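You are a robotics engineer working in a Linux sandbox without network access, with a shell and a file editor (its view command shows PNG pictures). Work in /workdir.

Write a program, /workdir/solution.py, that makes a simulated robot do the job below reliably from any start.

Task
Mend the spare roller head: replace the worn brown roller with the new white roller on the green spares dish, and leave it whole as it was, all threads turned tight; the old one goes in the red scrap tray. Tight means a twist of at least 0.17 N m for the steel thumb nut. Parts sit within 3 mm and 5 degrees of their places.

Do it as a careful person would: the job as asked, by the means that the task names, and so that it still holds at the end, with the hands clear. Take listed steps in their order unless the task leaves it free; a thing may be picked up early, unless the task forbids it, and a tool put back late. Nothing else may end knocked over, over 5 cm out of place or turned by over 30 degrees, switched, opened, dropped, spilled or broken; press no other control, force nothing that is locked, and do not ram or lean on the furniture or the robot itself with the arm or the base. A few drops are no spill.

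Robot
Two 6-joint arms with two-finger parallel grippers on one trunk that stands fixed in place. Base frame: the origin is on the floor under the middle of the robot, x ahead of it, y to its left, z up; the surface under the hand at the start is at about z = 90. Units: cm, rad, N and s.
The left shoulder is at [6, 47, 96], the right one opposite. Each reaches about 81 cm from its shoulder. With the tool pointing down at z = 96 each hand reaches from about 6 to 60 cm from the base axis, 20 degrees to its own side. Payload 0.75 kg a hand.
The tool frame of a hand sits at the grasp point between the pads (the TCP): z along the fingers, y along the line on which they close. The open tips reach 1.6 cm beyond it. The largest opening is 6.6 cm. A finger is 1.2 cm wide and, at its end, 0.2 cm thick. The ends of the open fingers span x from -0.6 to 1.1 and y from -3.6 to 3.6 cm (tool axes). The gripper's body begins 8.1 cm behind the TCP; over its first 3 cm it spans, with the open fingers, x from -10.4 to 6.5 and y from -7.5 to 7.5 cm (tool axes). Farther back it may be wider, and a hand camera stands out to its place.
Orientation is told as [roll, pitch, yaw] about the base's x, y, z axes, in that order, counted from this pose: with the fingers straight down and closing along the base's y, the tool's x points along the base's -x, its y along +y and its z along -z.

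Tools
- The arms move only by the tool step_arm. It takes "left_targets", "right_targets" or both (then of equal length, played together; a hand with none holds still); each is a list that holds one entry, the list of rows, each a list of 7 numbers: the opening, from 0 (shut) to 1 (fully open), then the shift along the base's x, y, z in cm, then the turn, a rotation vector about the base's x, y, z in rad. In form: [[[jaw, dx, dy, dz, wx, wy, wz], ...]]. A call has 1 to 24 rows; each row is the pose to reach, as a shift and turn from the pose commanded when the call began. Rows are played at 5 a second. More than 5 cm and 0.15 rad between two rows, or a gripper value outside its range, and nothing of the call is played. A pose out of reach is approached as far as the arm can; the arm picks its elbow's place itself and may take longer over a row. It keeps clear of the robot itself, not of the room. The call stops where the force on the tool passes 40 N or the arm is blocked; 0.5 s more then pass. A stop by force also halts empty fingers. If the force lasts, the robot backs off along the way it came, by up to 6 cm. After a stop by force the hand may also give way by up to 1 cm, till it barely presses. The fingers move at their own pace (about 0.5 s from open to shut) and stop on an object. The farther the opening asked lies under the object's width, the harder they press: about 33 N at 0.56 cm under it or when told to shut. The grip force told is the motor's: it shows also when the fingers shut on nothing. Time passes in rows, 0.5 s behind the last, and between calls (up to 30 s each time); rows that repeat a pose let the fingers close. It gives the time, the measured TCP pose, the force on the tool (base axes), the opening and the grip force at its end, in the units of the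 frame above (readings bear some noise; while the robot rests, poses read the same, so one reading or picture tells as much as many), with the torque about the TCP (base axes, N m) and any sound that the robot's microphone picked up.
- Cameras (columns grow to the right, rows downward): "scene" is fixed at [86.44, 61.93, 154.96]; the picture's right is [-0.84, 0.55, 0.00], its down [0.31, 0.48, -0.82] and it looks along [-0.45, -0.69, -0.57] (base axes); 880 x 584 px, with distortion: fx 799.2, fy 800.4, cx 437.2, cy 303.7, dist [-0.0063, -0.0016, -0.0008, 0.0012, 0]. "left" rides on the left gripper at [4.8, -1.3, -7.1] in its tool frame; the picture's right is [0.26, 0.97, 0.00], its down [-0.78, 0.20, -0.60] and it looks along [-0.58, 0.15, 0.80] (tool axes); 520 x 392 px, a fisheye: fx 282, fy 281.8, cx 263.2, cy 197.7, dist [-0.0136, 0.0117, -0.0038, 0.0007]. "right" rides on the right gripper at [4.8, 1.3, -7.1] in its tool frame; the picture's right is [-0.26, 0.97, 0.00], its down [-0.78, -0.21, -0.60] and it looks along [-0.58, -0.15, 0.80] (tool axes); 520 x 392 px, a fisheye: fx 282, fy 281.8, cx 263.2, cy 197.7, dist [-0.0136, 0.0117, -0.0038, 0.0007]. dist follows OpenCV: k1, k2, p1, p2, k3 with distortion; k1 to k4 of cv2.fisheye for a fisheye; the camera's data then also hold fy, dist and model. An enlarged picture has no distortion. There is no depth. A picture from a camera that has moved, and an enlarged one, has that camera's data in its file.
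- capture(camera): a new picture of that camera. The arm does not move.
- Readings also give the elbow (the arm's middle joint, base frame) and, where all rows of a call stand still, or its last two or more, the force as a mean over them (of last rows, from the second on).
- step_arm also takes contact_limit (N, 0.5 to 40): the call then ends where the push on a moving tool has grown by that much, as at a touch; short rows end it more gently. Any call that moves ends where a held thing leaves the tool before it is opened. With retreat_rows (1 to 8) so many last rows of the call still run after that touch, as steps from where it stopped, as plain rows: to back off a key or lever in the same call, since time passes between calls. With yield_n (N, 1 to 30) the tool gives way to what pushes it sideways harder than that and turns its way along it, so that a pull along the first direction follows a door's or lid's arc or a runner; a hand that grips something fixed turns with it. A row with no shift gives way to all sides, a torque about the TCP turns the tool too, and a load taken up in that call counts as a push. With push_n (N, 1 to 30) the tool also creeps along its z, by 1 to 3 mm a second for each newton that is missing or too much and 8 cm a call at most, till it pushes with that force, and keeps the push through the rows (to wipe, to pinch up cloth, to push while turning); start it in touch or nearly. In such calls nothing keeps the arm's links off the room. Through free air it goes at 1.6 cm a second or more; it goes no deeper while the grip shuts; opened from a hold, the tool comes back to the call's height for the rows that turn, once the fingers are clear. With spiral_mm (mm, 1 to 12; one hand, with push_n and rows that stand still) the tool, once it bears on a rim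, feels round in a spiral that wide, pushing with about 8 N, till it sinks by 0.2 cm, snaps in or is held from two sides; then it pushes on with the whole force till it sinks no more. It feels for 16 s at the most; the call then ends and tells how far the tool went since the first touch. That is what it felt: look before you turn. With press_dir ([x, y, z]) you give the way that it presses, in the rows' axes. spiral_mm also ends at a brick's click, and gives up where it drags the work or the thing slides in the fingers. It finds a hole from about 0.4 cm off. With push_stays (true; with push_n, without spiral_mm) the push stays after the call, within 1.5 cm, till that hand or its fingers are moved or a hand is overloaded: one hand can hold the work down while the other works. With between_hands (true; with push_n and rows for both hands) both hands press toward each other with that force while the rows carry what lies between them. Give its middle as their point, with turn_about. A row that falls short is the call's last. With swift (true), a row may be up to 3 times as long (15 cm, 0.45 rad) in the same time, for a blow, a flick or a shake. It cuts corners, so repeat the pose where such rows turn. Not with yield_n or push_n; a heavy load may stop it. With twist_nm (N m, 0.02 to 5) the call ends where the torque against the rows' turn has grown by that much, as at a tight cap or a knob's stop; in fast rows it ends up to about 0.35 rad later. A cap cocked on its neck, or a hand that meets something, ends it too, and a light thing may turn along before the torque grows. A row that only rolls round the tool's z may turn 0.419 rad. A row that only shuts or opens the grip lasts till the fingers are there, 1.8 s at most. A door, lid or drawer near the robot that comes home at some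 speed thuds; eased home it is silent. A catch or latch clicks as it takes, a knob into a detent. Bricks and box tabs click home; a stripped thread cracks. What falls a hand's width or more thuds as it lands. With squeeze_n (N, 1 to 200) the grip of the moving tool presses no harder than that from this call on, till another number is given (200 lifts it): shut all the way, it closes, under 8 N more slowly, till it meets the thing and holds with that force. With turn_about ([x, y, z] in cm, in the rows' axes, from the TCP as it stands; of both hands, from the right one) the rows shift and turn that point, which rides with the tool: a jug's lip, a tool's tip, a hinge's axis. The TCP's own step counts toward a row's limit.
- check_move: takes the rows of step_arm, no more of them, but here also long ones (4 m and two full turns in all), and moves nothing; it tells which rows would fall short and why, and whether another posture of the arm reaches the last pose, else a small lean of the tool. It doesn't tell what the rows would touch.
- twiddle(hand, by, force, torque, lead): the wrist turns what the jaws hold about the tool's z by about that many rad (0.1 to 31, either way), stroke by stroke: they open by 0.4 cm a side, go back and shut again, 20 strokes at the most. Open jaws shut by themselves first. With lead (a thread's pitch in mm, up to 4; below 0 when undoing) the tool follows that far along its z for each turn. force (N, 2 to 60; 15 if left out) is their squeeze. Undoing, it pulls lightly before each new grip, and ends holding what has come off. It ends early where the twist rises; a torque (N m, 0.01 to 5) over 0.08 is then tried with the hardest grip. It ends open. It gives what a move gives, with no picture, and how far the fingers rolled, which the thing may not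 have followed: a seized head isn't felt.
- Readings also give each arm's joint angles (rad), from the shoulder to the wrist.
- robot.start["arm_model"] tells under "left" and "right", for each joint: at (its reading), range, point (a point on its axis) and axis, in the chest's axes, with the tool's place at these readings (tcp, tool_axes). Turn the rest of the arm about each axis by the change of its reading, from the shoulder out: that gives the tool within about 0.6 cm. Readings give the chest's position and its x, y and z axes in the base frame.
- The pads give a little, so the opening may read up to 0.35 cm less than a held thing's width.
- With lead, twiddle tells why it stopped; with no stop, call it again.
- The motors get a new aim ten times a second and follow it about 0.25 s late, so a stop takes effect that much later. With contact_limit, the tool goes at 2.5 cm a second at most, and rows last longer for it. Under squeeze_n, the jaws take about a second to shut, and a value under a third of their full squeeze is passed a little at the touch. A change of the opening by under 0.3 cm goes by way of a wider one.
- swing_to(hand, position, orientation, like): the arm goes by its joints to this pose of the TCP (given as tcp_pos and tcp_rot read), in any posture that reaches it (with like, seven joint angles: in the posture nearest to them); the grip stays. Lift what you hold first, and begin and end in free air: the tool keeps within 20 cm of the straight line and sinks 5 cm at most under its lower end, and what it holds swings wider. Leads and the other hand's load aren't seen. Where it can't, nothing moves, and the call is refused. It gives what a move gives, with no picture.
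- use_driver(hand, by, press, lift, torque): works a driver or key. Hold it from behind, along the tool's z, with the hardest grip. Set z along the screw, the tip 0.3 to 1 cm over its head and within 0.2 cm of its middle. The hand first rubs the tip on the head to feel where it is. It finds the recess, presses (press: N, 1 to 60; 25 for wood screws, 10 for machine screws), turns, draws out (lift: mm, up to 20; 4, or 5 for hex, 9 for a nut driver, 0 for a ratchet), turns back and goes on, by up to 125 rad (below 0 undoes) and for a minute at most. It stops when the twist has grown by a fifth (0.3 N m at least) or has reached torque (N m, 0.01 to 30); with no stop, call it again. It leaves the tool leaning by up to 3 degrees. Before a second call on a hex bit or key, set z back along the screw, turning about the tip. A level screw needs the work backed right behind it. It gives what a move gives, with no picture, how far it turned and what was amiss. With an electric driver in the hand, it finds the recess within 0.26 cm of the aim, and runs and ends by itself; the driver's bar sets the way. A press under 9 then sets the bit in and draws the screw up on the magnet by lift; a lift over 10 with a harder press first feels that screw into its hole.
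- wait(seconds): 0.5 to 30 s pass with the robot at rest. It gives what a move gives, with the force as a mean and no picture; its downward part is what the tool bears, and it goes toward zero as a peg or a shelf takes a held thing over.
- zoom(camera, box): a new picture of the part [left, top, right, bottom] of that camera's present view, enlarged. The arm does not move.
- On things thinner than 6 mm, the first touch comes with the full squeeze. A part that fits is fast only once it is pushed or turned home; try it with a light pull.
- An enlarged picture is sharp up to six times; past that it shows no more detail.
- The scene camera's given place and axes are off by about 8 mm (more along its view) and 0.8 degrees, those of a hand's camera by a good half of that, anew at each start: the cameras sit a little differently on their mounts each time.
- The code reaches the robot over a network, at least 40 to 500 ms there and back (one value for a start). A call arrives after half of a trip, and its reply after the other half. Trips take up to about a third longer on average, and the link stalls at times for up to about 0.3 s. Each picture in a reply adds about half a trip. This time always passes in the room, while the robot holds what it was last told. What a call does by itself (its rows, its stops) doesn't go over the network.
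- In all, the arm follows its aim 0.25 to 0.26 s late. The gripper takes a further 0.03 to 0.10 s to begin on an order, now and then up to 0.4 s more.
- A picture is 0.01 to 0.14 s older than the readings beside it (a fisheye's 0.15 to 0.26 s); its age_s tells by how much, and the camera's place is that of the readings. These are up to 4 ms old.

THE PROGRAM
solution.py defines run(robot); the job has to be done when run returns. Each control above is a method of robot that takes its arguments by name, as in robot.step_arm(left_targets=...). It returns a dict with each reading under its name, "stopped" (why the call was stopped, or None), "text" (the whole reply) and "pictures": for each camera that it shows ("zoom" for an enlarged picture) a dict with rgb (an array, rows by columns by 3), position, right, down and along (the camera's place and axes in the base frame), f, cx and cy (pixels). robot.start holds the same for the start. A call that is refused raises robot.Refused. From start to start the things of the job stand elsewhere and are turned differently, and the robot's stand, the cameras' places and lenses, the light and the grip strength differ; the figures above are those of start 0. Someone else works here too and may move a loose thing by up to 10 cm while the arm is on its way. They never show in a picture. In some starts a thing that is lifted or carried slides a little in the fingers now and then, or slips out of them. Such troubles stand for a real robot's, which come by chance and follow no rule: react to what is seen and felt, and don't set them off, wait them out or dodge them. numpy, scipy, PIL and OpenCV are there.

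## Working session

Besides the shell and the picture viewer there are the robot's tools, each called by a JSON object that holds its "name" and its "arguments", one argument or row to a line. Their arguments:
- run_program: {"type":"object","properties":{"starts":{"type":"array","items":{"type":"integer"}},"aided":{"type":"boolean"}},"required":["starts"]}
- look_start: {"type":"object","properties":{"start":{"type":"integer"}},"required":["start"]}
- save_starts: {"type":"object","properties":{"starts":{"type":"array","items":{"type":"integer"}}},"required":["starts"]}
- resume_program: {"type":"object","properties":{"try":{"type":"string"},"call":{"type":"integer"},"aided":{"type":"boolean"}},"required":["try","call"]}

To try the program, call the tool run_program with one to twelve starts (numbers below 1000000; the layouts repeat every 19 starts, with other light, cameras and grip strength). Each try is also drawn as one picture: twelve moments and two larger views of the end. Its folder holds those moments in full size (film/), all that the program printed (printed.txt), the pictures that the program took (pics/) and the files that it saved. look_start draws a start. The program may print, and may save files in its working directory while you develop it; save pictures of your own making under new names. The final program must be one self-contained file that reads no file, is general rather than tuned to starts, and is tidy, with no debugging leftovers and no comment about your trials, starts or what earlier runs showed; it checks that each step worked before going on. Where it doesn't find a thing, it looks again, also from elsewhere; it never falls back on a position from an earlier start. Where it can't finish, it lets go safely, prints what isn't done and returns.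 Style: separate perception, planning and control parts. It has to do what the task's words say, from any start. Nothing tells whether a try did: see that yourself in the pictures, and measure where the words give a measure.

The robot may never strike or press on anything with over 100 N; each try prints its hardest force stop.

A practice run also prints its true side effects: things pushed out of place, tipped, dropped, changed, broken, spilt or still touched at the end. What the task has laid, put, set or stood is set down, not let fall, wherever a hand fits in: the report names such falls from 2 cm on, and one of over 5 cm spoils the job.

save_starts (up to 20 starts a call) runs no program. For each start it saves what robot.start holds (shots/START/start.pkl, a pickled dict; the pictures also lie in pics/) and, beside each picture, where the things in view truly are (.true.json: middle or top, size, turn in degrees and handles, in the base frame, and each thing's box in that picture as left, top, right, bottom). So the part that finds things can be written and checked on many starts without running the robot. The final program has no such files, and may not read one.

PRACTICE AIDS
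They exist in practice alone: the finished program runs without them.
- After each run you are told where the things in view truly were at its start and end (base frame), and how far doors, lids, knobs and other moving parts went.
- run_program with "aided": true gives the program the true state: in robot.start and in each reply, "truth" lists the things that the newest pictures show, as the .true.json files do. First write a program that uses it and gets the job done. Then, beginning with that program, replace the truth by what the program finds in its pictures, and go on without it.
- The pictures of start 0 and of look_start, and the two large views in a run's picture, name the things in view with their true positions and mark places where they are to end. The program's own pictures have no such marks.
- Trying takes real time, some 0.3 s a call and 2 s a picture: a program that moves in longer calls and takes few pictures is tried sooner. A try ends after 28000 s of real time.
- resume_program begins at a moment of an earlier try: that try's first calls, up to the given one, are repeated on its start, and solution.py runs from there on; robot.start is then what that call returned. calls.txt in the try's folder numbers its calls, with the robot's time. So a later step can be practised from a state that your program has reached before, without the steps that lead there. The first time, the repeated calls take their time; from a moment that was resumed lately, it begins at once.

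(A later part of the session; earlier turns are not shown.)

{"name": "run_program", "arguments": {
  "starts": [58,67,68,69,70,71,72,73,74,75,76,77]
}}

```text
start 58: the program ran to its end; ended at 1052 s after 566 calls; force stops 1, the hardest at 44 N; side effects: none; picture: runs/040_start58/film.png
truly, at the start (base frame, cm): white roller middle [42.8, 0.3, 91.1], turned 45.0 degrees; white roller middle [34.1, 13.2, 94.7], turned -90.0 degrees; white roller middle [34.1, 16.8, 94.7], turned -90.0 degrees; black rotor plate middle [33.0, 15.0, 96.8], turned -90.0 degrees; clear head cover middle [33.0, 15.0, 97.0], turned -90.0 degrees; steel thumb nut middle [33.0, 20.2, 98.2], turned -90.0 degrees; steel thumb nut middle [33.0, 9.8, 98.2], turned -90.0 degrees; worn brown roller middle [30.9, 15.0, 94.7], turned -90.0 degrees; red scrap tray top [35.2, -10.1, 90.4], turned -76.0 degrees; spare roller head middle [33.0, 15.0, 94.2], turned -90.0 degrees; pump plug middle [45.7, -32.7, 107.0], turned -90.0 degrees; green spares dish middle [31.1, 2.1, 90.4], turned -116.0 degrees; red scrap tray middle [35.2, -10.1, 91.2], turned -76.0 degrees; laptop memory module middle [58.6, 9.3, 90.5], turned 72.0 degrees; memory module middle [60.1, 11.0, 90.2], turned -99.0 degrees; memory module middle [63.3, 13.7, 90.1], turned -99.0 degrees
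truly, at the end (base frame, cm): white roller middle [30.9, 15.0, 94.7], turned 88.0 degrees; white roller middle [34.0, 13.2, 94.7], turned -90.0 degrees; white roller middle [34.0, 16.8, 94.7], turned -90.0 degrees; black rotor plate middle [33.0, 15.0, 96.8], turned -89.0 degrees; clear head cover middle [32.9, 14.9, 97.0], turned -90.0 degrees; steel thumb nut middle [32.9, 20.2, 98.2], turned 147.0 degrees; steel thumb nut middle [33.0, 9.8, 98.2], turned 122.0 degrees; worn brown roller middle [35.6, -10.0, 91.5], turned -151.0 degrees; red scrap tray top [35.2, -10.1, 90.4], turned -76.0 degrees; pump plug middle [45.7, -32.7, 107.0], turned -90.0 degrees; spare roller head middle [32.9, 15.0, 94.2], turned -90.0 degrees; red scrap tray middle [35.2, -10.1, 91.2], turned -76.0 degrees; green spares dish middle [31.1, 2.1, 90.4], turned -116.0 degrees; memory module middle [63.8, 39.1, 93.3], turned -116.0 degrees; memory module middle [62.9, 42.2, 91.9], turned -116.0 degrees; memory module middle [63.5, 41.0, 91.9], turned -116.0 degrees
Setback: the hand cannot get at the new roller.
Setback: the right arm was stopped in row 2 (right hand): the force on the tool passed its limit at 44 N (the readings are from after the stop); the commanded pose is now the measured one.
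Setback: the new roller is not where it was.
Setback: the new roller does not lie still.
Setback: the new roller is not where it was.
Setback: the thumb nut is not where it was.
Setback: the thumb nut does not lie still.
A thumb nut is tight: the wrist read a twist of 0.37 N m.
A thumb nut is tight: the wrist read a twist of 0.43 N m.
The roller head is mended.

start 67: the program ran to its end; ended at 787 s after 396 calls; force stops 0; side effects: none; picture: runs/040_start67/film.png
truly, at the start (base frame, cm): white roller middle [48.5, 3.3, 91.1], turned 56.0 degrees; white roller middle [34.1, 3.2, 94.7], turned -90.0 degrees; black rotor plate middle [33.0, 5.0, 96.8], turned -90.0 degrees; clear head cover middle [33.0, 5.0, 97.0], turned -90.0 degrees; steel thumb nut middle [33.0, 10.2, 98.2], turned -90.0 degrees; steel thumb nut middle [33.0, -0.2, 98.2], turned -90.0 degrees; worn brown roller middle [30.9, 5.0, 94.7], turned -90.0 degrees; red scrap tray top [42.1, -9.5, 90.4], turned -101.0 degrees; green spares dish middle [27.7, -12.0, 90.4], turned -89.0 degrees; spare roller head middle [33.0, 5.0, 94.2], turned -90.0 degrees; red scrap tray middle [42.1, -9.5, 91.2], turned -101.0 degrees; pump plug middle [45.7, -42.7, 107.0], turned -90.0 degrees; laptop memory module middle [58.6, -0.7, 90.5], turned 72.0 degrees; flow cell middle [66.8, 17.2, 94.3], turned -112.0 degrees; memory module middle [63.8, 29.1, 93.3], turned -116.0 degrees; memory module middle [60.1, 1.0, 90.2], turned -99.0 degrees
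truly, at the end (base frame, cm): white roller middle [31.0, 5.0, 94.7], turned 98.0 degrees; white roller middle [34.1, 3.2, 94.7], turned -90.0 degrees; black rotor plate middle [33.1, 5.0, 96.8], turned -91.0 degrees; clear head cover middle [33.2, 4.9, 97.0], turned -90.0 degrees; steel thumb nut middle [33.1, 10.2, 98.2], turned 156.0 degrees; steel thumb nut middle [33.1, -0.2, 98.2], turned -110.0 degrees; worn brown roller middle [42.0, -9.6, 91.5], turned -134.0 degrees; red scrap tray top [42.1, -9.5, 90.4], turned -101.0 degrees; pump plug middle [45.7, -42.7, 107.0], turned -90.0 degrees; green spares dish middle [27.7, -12.0, 90.4], turned -89.0 degrees; spare roller head middle [33.1, 5.0, 94.2], turned -90.0 degrees; red scrap tray middle [42.1, -9.5, 91.2], turned -101.0 degrees; memory module middle [62.9, 32.2, 91.9], turned -116.0 degrees; memory module middle [63.8, 29.1, 93.3], turned -116.0 degrees; memory module middle [63.5, 31.0, 91.9], turned -116.0 degrees
A thumb nut is tight: the wrist read a twist of 0.30 N m.
A thumb nut is tight: the wrist read a twist of 0.42 N m.
The roller head is mended.

start 68: the program ran to its end; ended at 863 s after 423 calls; force stops 0; side effects: none; picture: runs/040_start68/film.png
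truly, at the start (base frame, cm): white roller middle [59.6, 25.3, 91.1], turned -25.0 degrees; white roller middle [49.1, 16.8, 94.7], turned -90.0 degrees; black rotor plate middle [48.0, 15.0, 96.8], turned -90.0 degrees; clear head cover middle [48.0, 15.0, 97.0], turned -90.0 degrees; steel thumb nut middle [48.0, 20.2, 98.2], turned -90.0 degrees; steel thumb nut middle [48.0, 9.8, 98.2], turned -90.0 degrees; red scrap tray top [52.5, -10.4, 90.4], turned -64.0 degrees; spare roller head middle [48.0, 15.0, 94.2], turned -90.0 degrees; red scrap tray middle [52.5, -10.4, 91.2], turned -64.0 degrees; green spares dish middle [53.1, 1.5, 90.4], turned -111.0 degrees; pump plug middle [60.7, -32.7, 107.0], turned -90.0 degrees
truly, at the end (base frame, cm): white roller middle [46.0, 14.9, 94.7], turned -39.0 degrees; white roller middle [49.2, 13.1, 94.7], turned -90.0 degrees; white roller middle [49.2, 16.8, 94.7], turned -90.0 degrees; black rotor plate middle [48.1, 14.9, 96.8], turned -90.0 degrees; clear head cover middle [48.1, 14.9, 97.0], turned -90.0 degrees; steel thumb nut middle [48.1, 20.2, 98.2], turned 112.0 degrees; steel thumb nut middle [48.1, 9.8, 98.2], turned -138.0 degrees; worn brown roller middle [53.1, -10.0, 91.5], turned -150.0 degrees; red scrap tray top [52.5, -10.4, 90.4], turned -64.0 degrees; pump plug middle [60.7, -32.7, 107.0], turned -90.0 degrees; spare roller head middle [48.1, 15.0, 94.2], turned -90.0 degrees; red scrap tray middle [52.5, -10.4, 91.2], turned -64.0 degrees
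A thumb nut is tight: the wrist read a twist of 0.47 N m.
A thumb nut is tight: the wrist read a twist of 0.39 N m.
The roller head is mended.

start 69: the program ran to its end; ended at 753 s after 383 calls; force stops 0; side effects: none; picture: runs/040_start69/film.png
truly, at the start (base frame, cm): white roller middle [39.0, 33.5, 91.1], turned 112.0 degrees; white roller middle [44.1, 18.2, 94.7], turned -90.0 degrees; white roller middle [44.1, 21.8, 94.7], turned -90.0 degrees; black rotor plate middle [43.0, 20.0, 96.8], turned -90.0 degrees; clear head cover middle [43.0, 20.0, 97.0], turned -90.0 degrees; steel thumb nut middle [43.0, 25.2, 98.2], turned -90.0 degrees; steel thumb nut middle [43.0, 14.8, 98.2], turned -90.0 degrees; worn brown roller middle [40.9, 20.0, 94.7], turned -90.0 degrees; red scrap tray top [44.8, -3.7, 90.4], turned -106.0 degrees; spare roller head middle [43.0, 20.0, 94.2], turned -90.0 degrees; pump plug middle [55.7, -27.7, 107.0], turned -90.0 degrees; green spares dish middle [46.8, 7.3, 90.4], turned -63.0 degrees; red scrap tray middle [44.8, -3.7, 91.2], turned -106.0 degrees
truly, at the end (base frame, cm): white roller middle [41.0, 19.9, 94.7], turned 129.0 degrees; white roller middle [44.2, 18.1, 94.7], turned -90.0 degrees; white roller middle [44.2, 21.7, 94.7], turned -90.0 degrees; black rotor plate middle [43.1, 19.9, 96.8], turned -90.0 degrees; clear head cover middle [43.2, 19.9, 97.0], turned -90.0 degrees; steel thumb nut middle [43.1, 25.1, 98.2], turned 149.0 degrees; steel thumb nut middle [43.1, 14.7, 98.2], turned 118.0 degrees; worn brown roller middle [44.5, -4.1, 91.5], turned -115.0 degrees; red scrap tray top [44.8, -3.7, 90.4], turned -106.0 degrees; pump plug middle [55.7, -27.7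, 107.0], turned -90.0 degrees; spare roller head middle [43.1, 19.9, 94.2], turned -90.0 degrees; green spares dish middle [46.8, 7.3, 90.4], turned -63.0 degrees; red scrap tray middle [44.8, -3.7, 91.2], turned -106.0 degrees
Setback: the cover slipped out of the fingers.
A thumb nut is tight: the wrist read a twist of 0.35 N m.
A thumb nut is tight: the wrist read a twist of 0.52 N m.
The roller head is mended.

start 70: the program ran to its end; ended at 741 s after 400 calls; force stops 0; side effects: none; picture: runs/040_start70/film.png
truly, at the start (base frame, cm): white roller middle [35.1, -0.3, 91.1], turned -5.0 degrees; white roller middle [39.1, 8.2, 94.7], turned -90.0 degrees; white roller middle [39.1, 11.8, 94.7], turned -90.0 degrees; black rotor plate middle [38.0, 10.0, 96.8], turned -90.0 degrees; clear head cover middle [38.0, 10.0, 97.0], turned -90.0 degrees; steel thumb nut middle [38.0, 15.2, 98.2], turned -90.0 degrees; steel thumb nut middle [38.0, 4.8, 98.2], turned -90.0 degrees; worn brown roller middle [35.9, 10.0, 94.7], turned -90.0 degrees; red scrap tray top [43.3, -12.4, 90.4], turned -75.0 degrees; spare roller head middle [38.0, 10.0, 94.2], turned -90.0 degrees; green spares dish middle [33.3, -7.0, 90.4], turned -89.0 degrees; red scrap tray middle [43.3, -12.4, 91.2], turned -75.0 degrees; pump plug middle [50.7, -37.7, 107.0], turned -90.0 degrees; laptop memory module middle [63.6, 4.3, 90.5], turned 72.0 degrees; memory module middle [65.1, 6.0, 90.2], turned -99.0 degrees; memory module middle [68.3, 8.7, 90.1], turned -99.0 degrees
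truly, at the end (base frame, cm): white roller middle [35.7, 10.0, 94.7], turned 88.0 degrees; white roller middle [38.8, 8.2, 94.7], turned -91.0 degrees; white roller middle [38.9, 11.8, 94.7], turned -91.0 degrees; black rotor plate middle [37.7, 10.0, 96.8], turned -91.0 degrees; clear head cover middle [37.8, 9.9, 97.0], turned -90.0 degrees; steel thumb nut middle [37.9, 15.2, 98.2], turned 111.0 degrees; steel thumb nut middle [37.7, 4.8, 98.2], turned 120.0 degrees; worn brown roller middle [43.9, -12.4, 91.5], turned -149.0 degrees; red scrap tray top [43.3, -12.4, 90.4], turned -75.0 degrees; pump plug middle [50.7, -37.7, 107.0], turned -90.0 degrees; spare roller head middle [37.8, 10.0, 94.2], turned -91.0 degrees; red scrap tray middle [43.3, -12.4, 91.2], turned -75.0 degrees; green spares dish middle [33.3, -7.0, 90.4], turned -89.0 degrees
A thumb nut is tight: the wrist read a twist of 0.39 N m.
A thumb nut is tight: the wrist read a twist of 0.33 N m.
The roller head is mended.

start 71: the program ran to its end; ended at 779 s after 405 calls; force stops 0; side effects: none; picture: runs/040_start71/film.png
truly, at the start (base frame, cm): white roller middle [39.1, 1.8, 91.1], turned -67.0 degrees; white roller middle [44.1, 13.2, 94.7], turned -90.0 degrees; white roller middle [44.1, 16.8, 94.7], turned -90.0 degrees; black rotor plate middle [43.0, 15.0, 96.8], turned -90.0 degrees; clear head cover middle [43.0, 15.0, 97.0], turned -90.0 degrees; steel thumb nut middle [43.0, 20.2, 98.2], turned -90.0 degrees; steel thumb nut middle [43.0, 9.8, 98.2], turned -90.0 degrees; worn brown roller middle [40.9, 15.0, 94.7], turned -90.0 degrees; red scrap tray top [40.6, -10.5, 90.4], turned -95.0 degrees; spare roller head middle [43.0,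 15.0, 94.2], turned -90.0 degrees; red scrap tray middle [40.6, -10.5, 91.2], turned -95.0 degrees; green spares dish middle [47.3, 0.1, 90.4], turned -85.0 degrees; pump plug middle [55.7, -32.7, 107.0], turned -90.0 degrees
truly, at the end (base frame, cm): white roller middle [40.9, 15.0, 94.7], turned -45.0 degrees; white roller middle [44.0, 13.2, 94.7], turned -90.0 degrees; white roller middle [44.0, 16.8, 94.7], turned -89.0 degrees; black rotor plate middle [43.0, 15.0, 96.8], turned -90.0 degrees; clear head cover middle [43.0, 14.9, 97.0], turned -90.0 degrees; steel thumb nut middle [43.0, 20.2, 98.2], turned 113.0 degrees; steel thumb nut middle [42.9, 9.8, 98.2], turned 113.0 degrees; worn brown roller middle [39.6, -10.8, 91.5], turned 165.0 degrees; red scrap tray top [40.6, -10.5, 90.4], turned -95.0 degrees; pump plug middle [55.7, -32.7, 107.0], turned -90.0 degrees; spare roller head middle [43.0, 15.0, 94.2], turned -90.0 degrees; red scrap tray middle [40.6, -10.5, 91.2], turned -95.0 degrees
A thumb nut is tight: the wrist read a twist of 0.38 N m.
A thumb nut is tight: the wrist read a twist of 0.46 N m.
The roller head is mended.

start 72: the program ran to its end; ended at 823 s after 424 calls; force stops 0; side effects: none; picture: runs/040_start72/film.png
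truly, at the start (base frame, cm): white roller middle [47.3, 8.2, 91.1], turned 112.0 degrees; black rotor plate middle [33.0, 15.0, 96.8], turned -90.0 degrees; clear head cover middle [33.0, 15.0, 97.0], turned -90.0 degrees; steel thumb nut middle [33.0, 20.2, 98.2], turned -90.0 degrees; steel thumb nut middle [33.0, 9.8, 98.2], turned -90.0 degrees; worn brown roller middle [30.9, 15.0, 94.7], turned -90.0 degrees; red scrap tray top [42.8, -1.3, 90.4], turned -66.0 degrees; spare roller head middle [33.0, 15.0, 94.2], turned -90.0 degrees; pump plug middle [45.7, -32.7, 107.0], turned -90.0 degrees; green spares dish middle [32.5, -2.0, 90.4], turned -99.0 degrees; red scrap tray middle [42.8, -1.3, 91.2], turned -66.0 degrees; laptop memory module middle [58.6, 9.3, 90.5], turned 72.0 degrees; memory module middle [60.1, 11.0, 90.2], turned -99.0 degrees; memory module middle [63.3, 13.7, 90.1], turned -99.0 degrees; flow cell middle [66.8, 27.2, 94.3], turned -112.0 degrees; thin PTFE tubing middle [68.2, 22.3, 97.2]
truly, at the end (base frame, cm): white roller middle [31.0, 15.0, 94.7], turned 141.0 degrees; white roller middle [34.1, 13.2, 94.7], turned -90.0 degrees; black rotor plate middle [33.1, 14.9, 96.8], turned -90.0 degrees; clear head cover middle [33.1, 14.9, 97.0], turned -90.0 degrees; steel thumb nut middle [33.1, 20.2, 98.2], turned -1.0 degrees; steel thumb nut middle [33.0, 9.8, 98.2], turned 122.0 degrees; worn brown roller middle [42.4, -1.3, 91.5], turned -151.0 degrees; red scrap tray top [42.8, -1.3, 90.4], turned -66.0 degrees; pump plug middle [45.7, -32.7, 107.0], turned -90.0 degrees; spare roller head middle [33.0, 15.0, 94.2], turned -90.0 degrees; green spares dish middle [32.5, -2.0, 90.4], turned -99.0 degrees; red scrap tray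 middle [42.8, -1.3, 91.2], turned -66.0 degrees; memory module middle [63.8, 39.1, 93.3], turned -116.0 degrees; memory module middle [62.9, 42.2, 91.9], turned -116.0 degrees; memory module middle [63.5, 41.0, 91.9], turned -116.0 degrees
truly, parts that move: white tube clamp turns from 0 (shut) to 60 (open) degrees: -0 at the start, -0 to -0 on the way, -0 at the end
A thumb nut is tight: the wrist read a twist of 0.36 N m.
Setback: the left arm was stopped in row 10 (left hand): the held thing left the tool; the commanded pose is now the measured one.
A thumb nut is tight: the wrist read a twist of 0.26 N m.
The roller head is mended.

start 73: the program ran to its end; ended at 843 s after 482 calls; force stops 0; side effects: none; picture: runs/040_start73/film.png
truly, at the start (base frame, cm): white roller middle [38.5, -16.6, 91.1], turned 98.0 degrees; white roller middle [39.1, 3.2, 94.7], turned -90.0 degrees; white roller middle [39.1, 6.8, 94.7], turned -90.0 degrees; black rotor plate middle [38.0, 5.0, 96.8], turned -90.0 degrees; clear head cover middle [38.0, 5.0, 97.0], turned -90.0 degrees; steel thumb nut middle [38.0, 10.2, 98.2], turned -90.0 degrees; steel thumb nut middle [38.0, -0.2, 98.2], turned -90.0 degrees; worn brown roller middle [35.9, 5.0, 94.7], turned -90.0 degrees; red scrap tray top [46.1, -20.0, 90.4], turned -101.0 degrees; green spares dish middle [32.8, -7.0, 90.4], turned -84.0 degrees; spare roller head middle [38.0, 5.0, 94.2], turned -90.0 degrees; red scrap tray middle [46.1, -20.0, 91.2], turned -101.0 degrees; pump plug middle [50.7, -42.7, 107.0], turned -90.0 degrees; laptop memory module middle [63.6, -0.7, 90.5], turned 72.0 degrees
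truly, at the end (base frame, cm): white roller middle [35.9, 5.0, 94.7], turned 89.0 degrees; white roller middle [39.0, 3.2, 94.7], turned -90.0 degrees; white roller middle [39.0, 6.8, 94.7], turned -90.0 degrees; black rotor plate middle [38.0, 5.0, 96.8], turned -90.0 degrees; clear head cover middle [37.9, 4.9, 97.0], turned -90.0 degrees; steel thumb nut middle [38.0, 10.2, 98.2], turned 131.0 degrees; steel thumb nut middle [38.0, -0.2, 98.2], turned -162.0 degrees; worn brown roller middle [46.1, -20.0, 91.5], turned -134.0 degrees; red scrap tray top [46.1, -20.0, 90.4], turned -101.0 degrees; pump plug middle [50.7, -42.7, 107.0], turned -90.0 degrees; red scrap tray middle [46.1, -20.0, 91.2], turned -101.0 degrees; green spares dish middle [32.8, -7.0, 90.4], turned -84.0 degrees; spare roller head middle [38.0, 5.0, 94.2], turned -90.0 degrees
A thumb nut is tight: the wrist read a twist of 0.28 N m.
A thumb nut is tight: the wrist read a twist of 0.41 N m.
The roller head is mended.

start 74: the program ran to its end; ended at 688 s after 349 calls; force stops 0; side effects: none; picture: runs/040_start74/film.png
truly, at the start (base frame, cm): white roller middle [51.8, 19.2, 91.1], turned 137.0 degrees; white roller middle [39.1, 18.2, 94.7], turned -90.0 degrees; white roller middle [39.1, 21.8, 94.7], turned -90.0 degrees; black rotor plate middle [38.0, 20.0, 96.8], turned -90.0 degrees; clear head cover middle [38.0, 20.0, 97.0], turned -90.0 degrees; steel thumb nut middle [38.0, 25.2, 98.2], turned -90.0 degrees; steel thumb nut middle [38.0, 14.8, 98.2], turned -90.0 degrees; worn brown roller middle [35.9, 20.0, 94.7], turned -90.0 degrees; red scrap tray top [44.9, -3.5, 90.4], turned -58.0 degrees; spare roller head middle [38.0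, 20.0, 94.2], turned -90.0 degrees; pump plug middle [50.7, -27.7, 107.0], turned -90.0 degrees; green spares dish middle [33.8, 7.1, 90.4], turned -91.0 degrees
truly, at the end (base frame, cm): white roller middle [36.0, 20.0, 94.7], turned 151.0 degrees; white roller middle [39.1, 18.2, 94.7], turned -90.0 degrees; white roller middle [39.1, 21.8, 94.7], turned -90.0 degrees; black rotor plate middle [38.1, 20.0, 96.8], turned -90.0 degrees; clear head cover middle [38.1, 19.9, 97.0], turned -90.0 degrees; steel thumb nut middle [38.0, 25.2, 98.2], turned 143.0 degrees; steel thumb nut middle [38.0, 14.8, 98.2], turned 101.0 degrees; worn brown roller middle [44.6, -3.6, 91.5], turned -135.0 degrees; red scrap tray top [44.9, -3.5, 90.4], turned -58.0 degrees; pump plug middle [50.7, -27.7, 107.0], turned -90.0 degrees; spare roller head middle [38.0, 20.0, 94.2], turned -90.0 degrees; green spares dish middle [33.8, 7.1, 90.4], turned -91.0 degrees; red scrap tray middle [44.9, -3.5, 91.2], turned -58.0 degrees
A thumb nut is tight: the wrist read a twist of 0.44 N m.
A thumb nut is tight: the wrist read a twist of 0.44 N m.
The roller head is mended.

start 75: the program ran to its end; ended at 850 s after 391 calls; force stops 0; side effects: none; picture: runs/040_start75/film.png
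truly, at the start (base frame, cm): white roller middle [35.5, 20.4, 91.1], turned 62.0 degrees; black rotor plate middle [43.0, 20.0, 96.8], turned -90.0 degrees; clear head cover middle [43.0, 20.0, 97.0], turned -90.0 degrees; steel thumb nut middle [43.0, 25.2, 98.2], turned -90.0 degrees; steel thumb nut middle [43.0, 14.8, 98.2], turned -90.0 degrees; worn brown roller middle [40.9, 20.0, 94.7], turned -90.0 degrees; red scrap tray top [41.9, -4.8, 90.4], turned -96.0 degrees; spare roller head middle [43.0, 20.0, 94.2], turned -90.0 degrees; pump plug middle [55.7, -27.7, 107.0], turned -90.0 degrees; green spares dish middle [40.1, 5.2, 90.4], turned -94.0 degrees; red scrap tray middle [41.9, -4.8, 91.2], turned -96.0 degrees
truly, at the end (base frame, cm): white roller middle [40.9, 19.9, 94.7], turned 55.0 degrees; white roller middle [44.0, 18.1, 94.7], turned -90.0 degrees; black rotor plate middle [43.0, 19.9, 96.8], turned -90.0 degrees; clear head cover middle [43.0, 20.0, 97.0], turned -90.0 degrees; steel thumb nut middle [43.0, 25.2, 98.2], turned 119.0 degrees; steel thumb nut middle [43.0, 14.8, 98.2], turned 140.0 degrees; worn brown roller middle [42.2, -4.8, 91.5], turned -89.0 degrees; red scrap tray top [41.9, -4.9, 90.4], turned -96.0 degrees; pump plug middle [55.7, -27.7, 107.0], turned -90.0 degrees; spare roller head middle [43.0, 20.0, 94.2], turned -90.0 degrees; green spares dish middle [40.1, 5.2, 90.4], turned -94.0 degrees; red scrap tray middle [41.9, -4.9, 91.2], turned -96.0 degrees
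A thumb nut is tight: the wrist read a twist of 0.47 N m.
A thumb nut is tight: the wrist read a twist of 0.39 N m.
The roller head is mended.

start 76: the program ran to its end; ended at 754 s after 370 calls; force stops 0; side effects: none; picture: runs/040_start76/film.png
truly, at the start (base frame, cm): white roller middle [39.2, 1.2, 91.1], turned -51.0 degrees; white roller middle [39.1, 16.8, 94.7], turned -90.0 degrees; black rotor plate middle [38.0, 15.0, 96.8], turned -90.0 degrees; clear head cover middle [38.0, 15.0, 97.0], turned -90.0 degrees; steel thumb nut middle [38.0, 20.2, 98.2], turned -90.0 degrees; steel thumb nut middle [38.0, 9.8, 98.2], turned -90.0 degrees; worn brown roller middle [35.9, 15.0, 94.7], turned -90.0 degrees; red scrap tray top [34.8, -7.7, 90.4], turned -96.0 degrees; spare roller head middle [38.0, 15.0, 94.2], turned -90.0 degrees; pump plug middle [50.7, -32.7, 107.0], turned -90.0 degrees; green spares dish middle [32.5, 2.9, 90.4], turned -85.0 degrees; red scrap tray middle [34.8, -7.7, 91.2], turned -96.0 degrees; laptop memory module middle [63.6, 9.3, 90.5], turned 72.0 degrees; memory module middle [65.1, 11.0, 90.2], turned -99.0 degrees
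truly, at the end (base frame, cm): white roller middle [36.0, 15.0, 94.7], turned 9.0 degrees; white roller middle [39.1, 13.2, 94.7], turned -90.0 degrees; white roller middle [39.1, 16.8, 94.7], turned -90.0 degrees; black rotor plate middle [38.1, 14.9, 96.8], turned -90.0 degrees; clear head cover middle [38.1, 14.9, 97.0], turned -90.0 degrees; steel thumb nut middle [38.1, 20.2, 98.2], turned 135.0 degrees; steel thumb nut middle [38.0, 9.8, 98.2], turned 108.0 degrees; worn brown roller middle [34.4, -8.0, 91.5], turned -149.0 degrees; red scrap tray top [34.8, -7.7, 90.4], turned -96.0 degrees; pump plug middle [50.7, -32.7, 107.0], turned -90.0 degrees; spare roller head middle [38.1, 15.0, 94.2], turned -90.0 degrees; red scrap tray middle [34.8, -7.7, 91.2], turned -96.0 degrees; green spares dish middle [32.5, 2.9, 90.4], turned -85.0 degrees
A thumb nut is tight: the wrist read a twist of 0.32 N m.
A thumb nut is tight: the wrist read a twist of 0.40 N m.
The roller head is mended.

start 77: the program ran to its end; ended at 711 s after 383 calls; force stops 0; side effects: none; picture: runs/040_start77/film.png
truly, at the start (base frame, cm): white roller middle [42.8, 0.3, 91.1], turned 45.0 degrees; white roller middle [34.1, 13.2, 94.7], turned -90.0 degrees; white roller middle [34.1, 16.8, 94.7], turned -90.0 degrees; black rotor plate middle [33.0, 15.0, 96.8], turned -90.0 degrees; clear head cover middle [33.0, 15.0, 97.0], turned -90.0 degrees; steel thumb nut middle [33.0, 20.2, 98.2], turned -90.0 degrees; steel thumb nut middle [33.0, 9.8, 98.2], turned -90.0 degrees; worn brown roller middle [30.9, 15.0, 94.7], turned -90.0 degrees; red scrap tray top [35.2, -10.1, 90.4], turned -76.0 degrees; pump plug middle [45.7, -32.7, 107.0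], turned -90.0 degrees; spare roller head middle [33.0, 15.0, 94.2], turned -90.0 degrees; green spares dish middle [31.1, 2.1, 90.4], turned -116.0 degrees; red scrap tray middle [35.2, -10.1, 91.2], turned -76.0 degrees; laptop memory module middle [58.6, 9.3, 90.5], turned 72.0 degrees; memory module middle [60.1, 11.0, 90.2], turned -99.0 degrees; luer collar middle [72.0, 20.4, 113.6], turned -92.0 degrees
truly, at the end (base frame, cm): white roller middle [31.0, 15.0, 94.7], turned 89.0 degrees; white roller middle [34.1, 13.2, 94.7], turned -91.0 degrees; white roller middle [34.1, 16.8, 94.7], turned -91.0 degrees; black rotor plate middle [33.0, 15.0, 96.8], turned -91.0 degrees; clear head cover middle [33.1, 14.9, 97.0], turned -91.0 degrees; steel thumb nut middle [33.1, 20.2, 98.2], turned 161.0 degrees; steel thumb nut middle [33.0, 9.8, 98.2], turned 129.0 degrees; worn brown roller middle [35.4, -10.0, 91.5], turned -151.0 degrees; red scrap tray top [35.2, -10.1, 90.4], turned -76.0 degrees; pump plug middle [45.7, -32.7, 107.0], turned -90.0 degrees; spare roller head middle [33.0, 15.0, 94.2], turned -91.0 degrees; red scrap tray middle [35.2, -10.1, 91.2], turned -76.0 degrees; green spares dish middle [31.1, 2.1, 90.4], turned -116.0 degrees; memory module middle [63.8, 39.1, 93.3], turned -116.0 degrees; memory module middle [62.9, 42.2, 91.9], turned -116.0 degrees; memory module middle [63.5, 41.0, 91.9], turned -116.0 degrees
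Setback: the left arm was stopped in row 10 (left hand): the held thing left the tool; the commanded pose is now the measured one.
A thumb nut is tight: the wrist read a twist of 0.38 N m.
A thumb nut is tight: the wrist read a twist of 0.27 N m.
The roller head is mended.
```

```bash
cd /workdir; grep -n "def tighten" -A75 solution.py; grep -n "TIGHT" solution.py
```

```text
2147:    def tighten(self, nut):
2148-        """Give a seated nut short turns with the hardest grip until it is tight; return the twist that was read.
2149-
2150-        The twist rises and falls as the pads slip over the nut's ridges, so the turns differ in length.
2151-        """
2152-        arm, nut.rise = self.arm, 0.0
2153-        self.reach_for_nut(nut)
2154-        for angle in (0.39, 0.26, 0.52, 0.13, 0.33):
2155-            self.stroke(nut, -angle, 0.0, FULL_SQUEEZE, step=0.1)
2156-            twist = -arm.value("torque") @ arm.tool[:3, 2]
2157-            self.wind_back(nut, 0.0)
2158-            if twist > TIGHT_READING:
2159-                return twist
2160-        raise Setback("a thumb nut does not get tight")
2161-
2162-
2163-# ======================================================================================
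2164-# Control: the job. Each step goes on from what is known, so it can be repeated after a setback.
2165-# ======================================================================================
2166-
2167-TRIES = 8
2168-LIKELY = 0.66
2169-SEAT_TOLERANCE, NUT_TOLERANCE = 0.2, 0.36
2170-
2171-
2172-class Job:
2173-    def __init__(self, robot):
2174-        link, self.scene = Link(robot), Scene()
2175-        self.hands = [Hand(link, side, self.scene) for side in ("left", "right")]
2176-        self.arms = [hand.arm for hand in self.hands]
2177-        self.vain_searches = 0
2178-
2179-    def steps(self):
2180-        scene = self.scene
2181-        yield "find the head, the new roller and the scrap tray", self.survey
2182-        for part in (*scene.nuts, scene.cover, scene.plate):
2183-            yield f"take the {part.name} off", partial(self.take_off, part)
2184-        yield "put the worn roller in the scrap tray", self.scrap
2185-        for part in (scene.new, scene.plate, scene.cover):
2186-            yield f"put the {part.name} on", partial(self.put_on, part)
2187-        for nut in reversed(scene.nuts):
2188-            yield "screw the thumb nut on tight", partial(self.fasten, nut)
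2189-        yield "check that the worn roller is in the scrap tray", self.scrap
2190-
2191-    def work(self):
2192-        """Do the steps in turn; return what is left undone."""
2193-        steps = list(self.steps())
2194-        for index, (task, step) in enumerate(steps):
2195-            trouble = self.persist(step)
2196-            if trouble:
2197-                return [f"{task} ({trouble})"] + [task for task, _ in steps[index + 1:]]
2198-        return []
2199-
2200-    def persist(self, step):
2201-        """Try a step several times; return the last setback if it never works."""
2202-        self.vain_searches = 0
2203-        for attempt in range(TRIES):
2204-            try:
2205-                self.recover()
2206-                if attempt and attempt % 2 == 0:
2207-                    self.clear_way_for(None)
2208-                return step()
2209-            except (Setback, np.linalg.LinAlgError) as setback:
2210-                print(f"Setback: {setback}.")
2211-                trouble = setback
2212-            self.vain_searches += isinstance(trouble, NotFound)
2213-            if self.vain_searches == len(LOOKOUTS):
2214-                break
2215-        return trouble
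2216-
2217-    def recover(self):
2218-        """Get both hands empty and open, and find the head again if it has gone."""
2219-        for hand in self.hands:
2220-            hand.open_if_empty()
2221-        if self.scene.head_lost and self.scene.head is not None:
2222-            self.find_head()
1804:TIGHT_READING = 0.25  # the 0.17 N m asked for, and the wrist's friction
2158:            if twist > TIGHT_READING:
```

View /workdir/runs/040_start58/film.png

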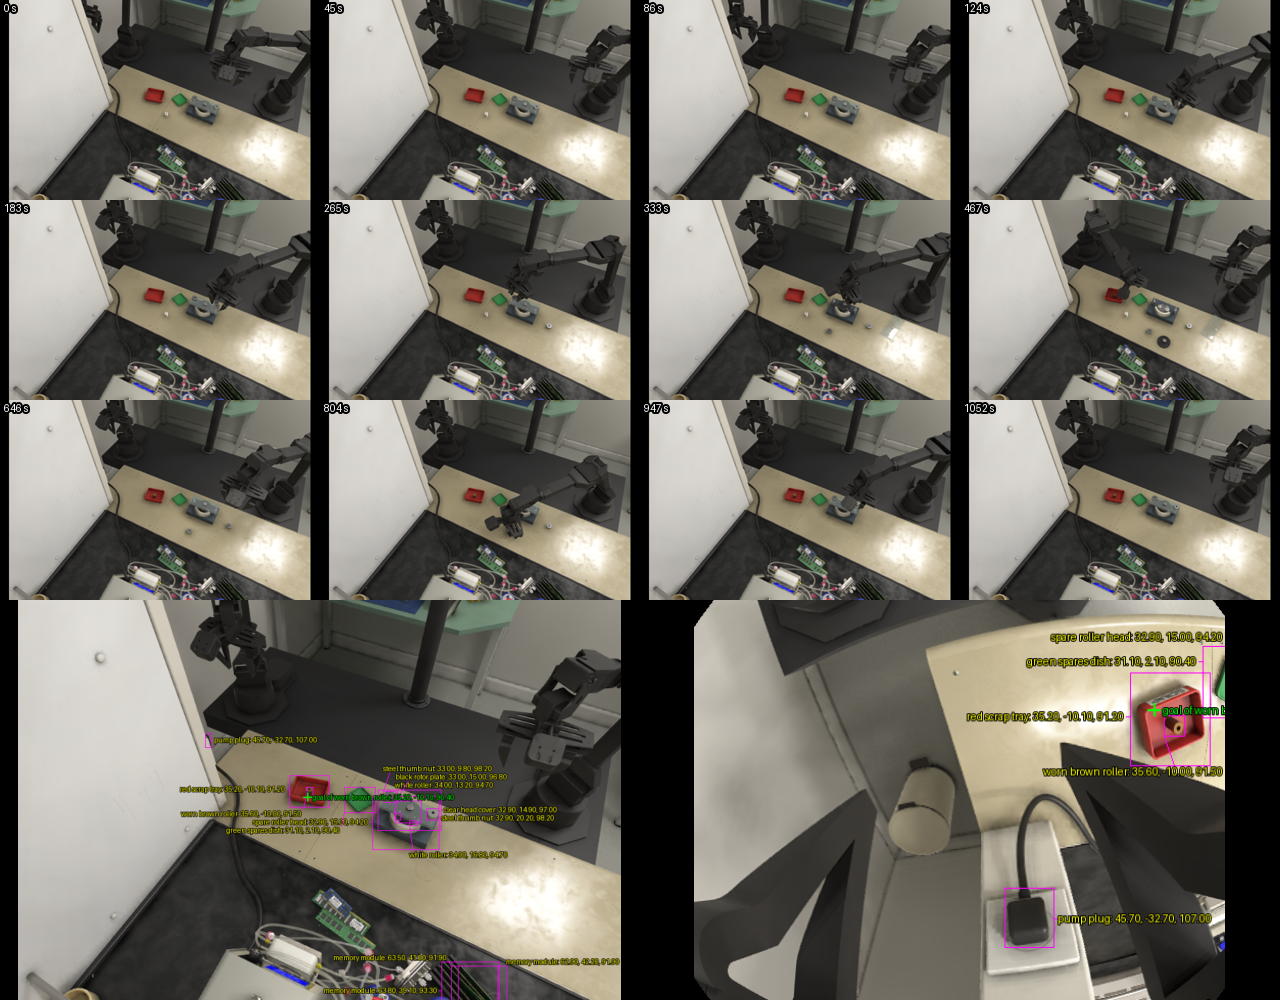

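```bash
cd /workdir; ls runs/040_start72 runs/040_start72/film; head -5 runs/040_start72/calls.txt | cut -c1-400; grep -n -i "left the tool\|stopp" runs/040_start72/calls.txt | cut -c1-300 | tail -20
```

```text
runs/040_start72:
calls.txt
film
film.png
pics
printed.txt
solution.py

runs/040_start72/film:
00_0s.png
01_35s.png
02_76s.png
03_106s.png
04_153s.png
05_195s.png
06_277s.png
07_344s.png
08_474s.png
09_592s.png
10_779s.png
11_823s.png
1 1.5 s swing_to
2 2.4 s swing_to
3 4.3 s step_arm
4 4.5 s capture
5 16.0 s step_arm
```

```bash
cd /workdir; awk '$2>400 && $2<580' runs/040_start58/calls.txt | tr '\n' ';' | cut -c1-4000; echo; ls runs/040_start58/pics | head -400 | tr '\n' ' ' | cut -c1-5000
```

```text
227 401.2 s zoom;228 404.0 s step_arm;229 404.2 s zoom;230 409.1 s step_arm;231 409.1 s zoom;232 411.3 s step_arm;233 411.4 s zoom;234 413.7 s step_arm;235 415.2 s step_arm;236 416.2 s step_arm;237 417.1 s step_arm;238 418.1 s step_arm;239 418.9 s step_arm;240 421.5 s step_arm;241 422.3 s swing_to;242 423.4 s step_arm;243 425.2 s swing_to;244 429.7 s step_arm;245 429.8 s zoom;246 436.1 s step_arm;247 436.1 s zoom;248 440.1 s step_arm;249 440.2 s capture;250 444.1 s zoom;251 444.9 s zoom;252 446.0 s zoom;253 449.1 s step_arm;254 449.1 s zoom;255 454.2 s step_arm;256 454.2 s zoom;257 460.8 s step_arm;258 460.8 s zoom;259 467.0 s step_arm;260 467.1 s zoom;261 473.6 s step_arm;262 474.4 s step_arm;263 474.4 s zoom;264 477.2 s step_arm;265 479.0 s swing_to;266 482.8 s step_arm;267 482.8 s zoom;268 489.2 s step_arm;269 492.5 s step_arm;270 492.6 s zoom;271 499.1 s step_arm;272 500.6 s step_arm;273 500.7 s capture;274 505.8 s zoom;275 508.0 s step_arm;276 508.0 s zoom;277 510.2 s step_arm;278 512.0 s swing_to;279 516.6 s step_arm;280 516.7 s zoom;281 516.8 s capture;282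 518.2 s step_arm;283 519.7 s step_arm;284 520.7 s step_arm;285 521.8 s step_arm;286 522.8 s step_arm;287 523.7 s step_arm;288 525.5 s step_arm;289 525.5 s zoom;290 530.8 s step_arm;291 530.9 s capture;292 531.0 s zoom;293 532.3 s step_arm;294 533.2 s step_arm;295 538.4 s step_arm;296 539.9 s step_arm;297 541.3 s step_arm;298 542.2 s step_arm;299 547.5 s step_arm;300 548.4 s step_arm;301 548.5 s zoom;302 550.4 s step_arm;303 552.3 s step_arm;304 552.3 s capture;305 552.5 s zoom;306 556.5 s step_arm;307 556.6 s zoom;308 556.7 s capture;309 558.3 s step_arm;310 559.2 s step_arm;311 561.2 s step_arm;312 561.2 s zoom;313 561.3 s capture;314 565.6 s step_arm;315 565.6 s capture;316 565.8 s zoom;317 566.8 s step_arm;318 567.7 s step_arm;319 568.7 s step_arm;320 569.6 s step_arm;321 574.8 s step_arm;322 575.8 s step_arm;323 575.8 s zoom;324 577.2 s step_arm;325 578.8 s step_arm;326 578.8 s capture;327 579.0 s zoom;

000_left.json 000_left.png 000_right.json 000_right.png 000_scene.json 000_scene.png 004_left.json 004_left.png 007_left.json 007_left.png 009_zoom.json 009_zoom.png 012_left.json 012_left.png 014_left.json 014_left.png 016_left.json 016_left.png 019_left.json 019_left.png 020_zoom.json 020_zoom.png 021_zoom.json 021_zoom.png 023_zoom.json 023_zoom.png 024_left.json 024_left.png 026_left.json 026_left.png 029_left.json 029_left.png 031_left.json 031_left.png 033_left.json 033_left.png 037_right.json 037_right.png 039_zoom.json 039_zoom.png 042_right.json 042_right.png 044_right.json 044_right.png 047_zoom.json 047_zoom.png 052_left.json 052_left.png 055_left.json 055_left.png 056_zoom.json 056_zoom.png 057_left.json 057_left.png 062_zoom.json 062_zoom.png 065_right.json 065_right.png 066_zoom.json 066_zoom.png 067_zoom.json 067_zoom.png 068_zoom.json 068_zoom.png 071_zoom.json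 071_zoom.png 073_zoom.json 073_zoom.png 078_left.json 078_left.png 079_zoom.json 079_zoom.png 123_zoom.json 123_zoom.png 124_left.json 124_left.png 127_left.json 127_left.png 128_zoom.json 128_zoom.png 129_left.json 129_left.png 135_zoom.json 135_zoom.png 138_left.json 138_left.png 139_zoom.json 139_zoom.png 176_zoom.json 176_zoom.png 179_left.json 179_left.png 180_zoom.json 180_zoom.png 181_left.json 181_left.png 187_zoom.json 187_zoom.png 188_left.json 188_left.png 190_left.json 190_left.png 196_zoom.json 196_zoom.png 197_left.json 197_left.png 199_left.json 199_left.png 200_zoom.json 200_zoom.png 201_left.json 201_left.png 207_zoom.json 207_zoom.png 208_left.json 208_left.png 211_left.json 211_left.png 216_zoom.json 216_zoom.png 218_left.json 218_left.png 219_zoom.json 219_zoom.png 220_left.json 220_left.png 226_zoom.json 226_zoom.png 227_left.json 227_left.png 230_left.json 230_left.png 231_zoom.json 231_zoom.png 233_left.json 233_left.png 235_left.json 235_left.png 242_zoom.json 242_zoom.png 245_left.json 245_left.png 246_zoom.json 246_zoom.png 251_zoom.json 251_zoom.png 255_right.json 255_right.png 256_zoom.json 256_zoom.png 257_zoom.json 257_zoom.png 258_zoom.json 258_zoom.png 261_right.json 261_right.png 262_zoom.json 262_zoom.png 263_zoom.json 263_zoom.png 264_zoom.json 264_zoom.png 266_zoom.json 266_zoom.png 268_zoom.json 268_zoom.png 270_zoom.json 270_zoom.png 283_zoom.json 283_zoom.png 285_zoom.json 285_zoom.png 288_right.json 288_right.png 289_zoom.json 289_zoom.png 290_zoom.json 290_zoom.png 291_zoom.json 291_zoom.png 293_zoom.json 293_zoom.png 295_zoom.json 295_zoom.png 297_zoom.json 297_zoom.png 300_zoom.json 300_zoom.png 303_zoom.json 303_zoom.png 307_zoom.json 307_zoom.png 311_zoom.json 311_zoom.png 314_right.json 314_right.png 315_zoom.json 315_zoom.png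 317_zoom.json 317_zoom.png 321_zoom.json 321_zoom.png 322_left.json 322_left.png 331_zoom.json 331_zoom.png 333_left.json 333_left.png 334_zoom.json 334_zoom.png 344_zoom.json 344_zoom.png 347_left.json 347_left.png 348_zoom.json 348_zoom.png 350_zoom.json 350_zoom.png 351_left.json 351_left.png 355_zoom.json 355_zoom.png 356_left.json 356_left.png 358_left.json 358_left.png 359_zoom.json 359_zoom.png 366_zoom.json 366_zoom.png 370_left.json 370_left.png 371_zoom.json 371_zoom.png 373_zoom.json 373_zoom.png 374_left.json 374_left.png 379_zoom.json 379_zoom.png 380_left.json 380_left.png 382_left.json 382_left.png 383_zoom.json 383_zoom.png 384_left.json 384_left.png 396_zoom.json 396_zoom.png 397_left.json 397_left.png 400_left.json 400_left.png 401_zoom.json 401_zoom.png 402_left.json 402_left.png 404_zoom.json 404_zoom.png 405_left.json 405_left.png 407_left.json 407_left.png 409_left.json 409_left.png 410_zoom.json 410_zoom.png 411_left.json 411_left.png 414_left.json 414_left.png 415_zoom.json 415_zoom.png 416_left.json 416_left.png 418_left.json 418_left.png 419_zoom.json 419_zoom.png 420_left.json 420_left.png 421_zoom.json 421_zoom.png 423_left.json 423_left.png 425_left.json 425_left.png 426_zoom.json 426_zoom.png 428_left.json 428_left.png 429_zoom.json 429_zoom.png 430_left.json 430_left.png 432_left.json 432_left.png 434_left.json 434_left.png 435_zoom.json 435_zoom.png 436_left.json 436_left.png 437_zoom.json 437_zoom.png 438_left.json 438_left.png 440_left.json 440_left.png 445_right.json 445_right.png 448_left.json 448_left.png 449_zoom.json 449_zoom.png 450_left.json 450_left.png 451_left.json 451_left.png 452_zoom.json 452_zoom.png 453_left.json 453_left.png 454_zoom.json 454_zoom.png 455_zoom.json 455_zoom.png 456_zoom.json 456_zoom.png 457_left.json 457_left.png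 458_zoom.json 458_zoom.png 459_zoom.json 459_zoom.png 460_left.json 460_left.png 462_left.json 462_left.png 463_zoom.json 463_zoom.png 464_left.json 464_left.png 465_zoom.json 465_zoom.png 467_left.json 467_left.png 468_zoom.json 468_zoom.png 469_left.json 469_left.png 470_zoom.json 470_zoom.png 471_left.json 471_left.png 472_zoom.json 472_zoom.png 473_left.json 473_left.png 475_zoom.json 475_zoom.png 477_zoom.json 477_zoom.png 478_left.json 478_left.png 480_zoom.json 480_zoom.png 481_left.j
```

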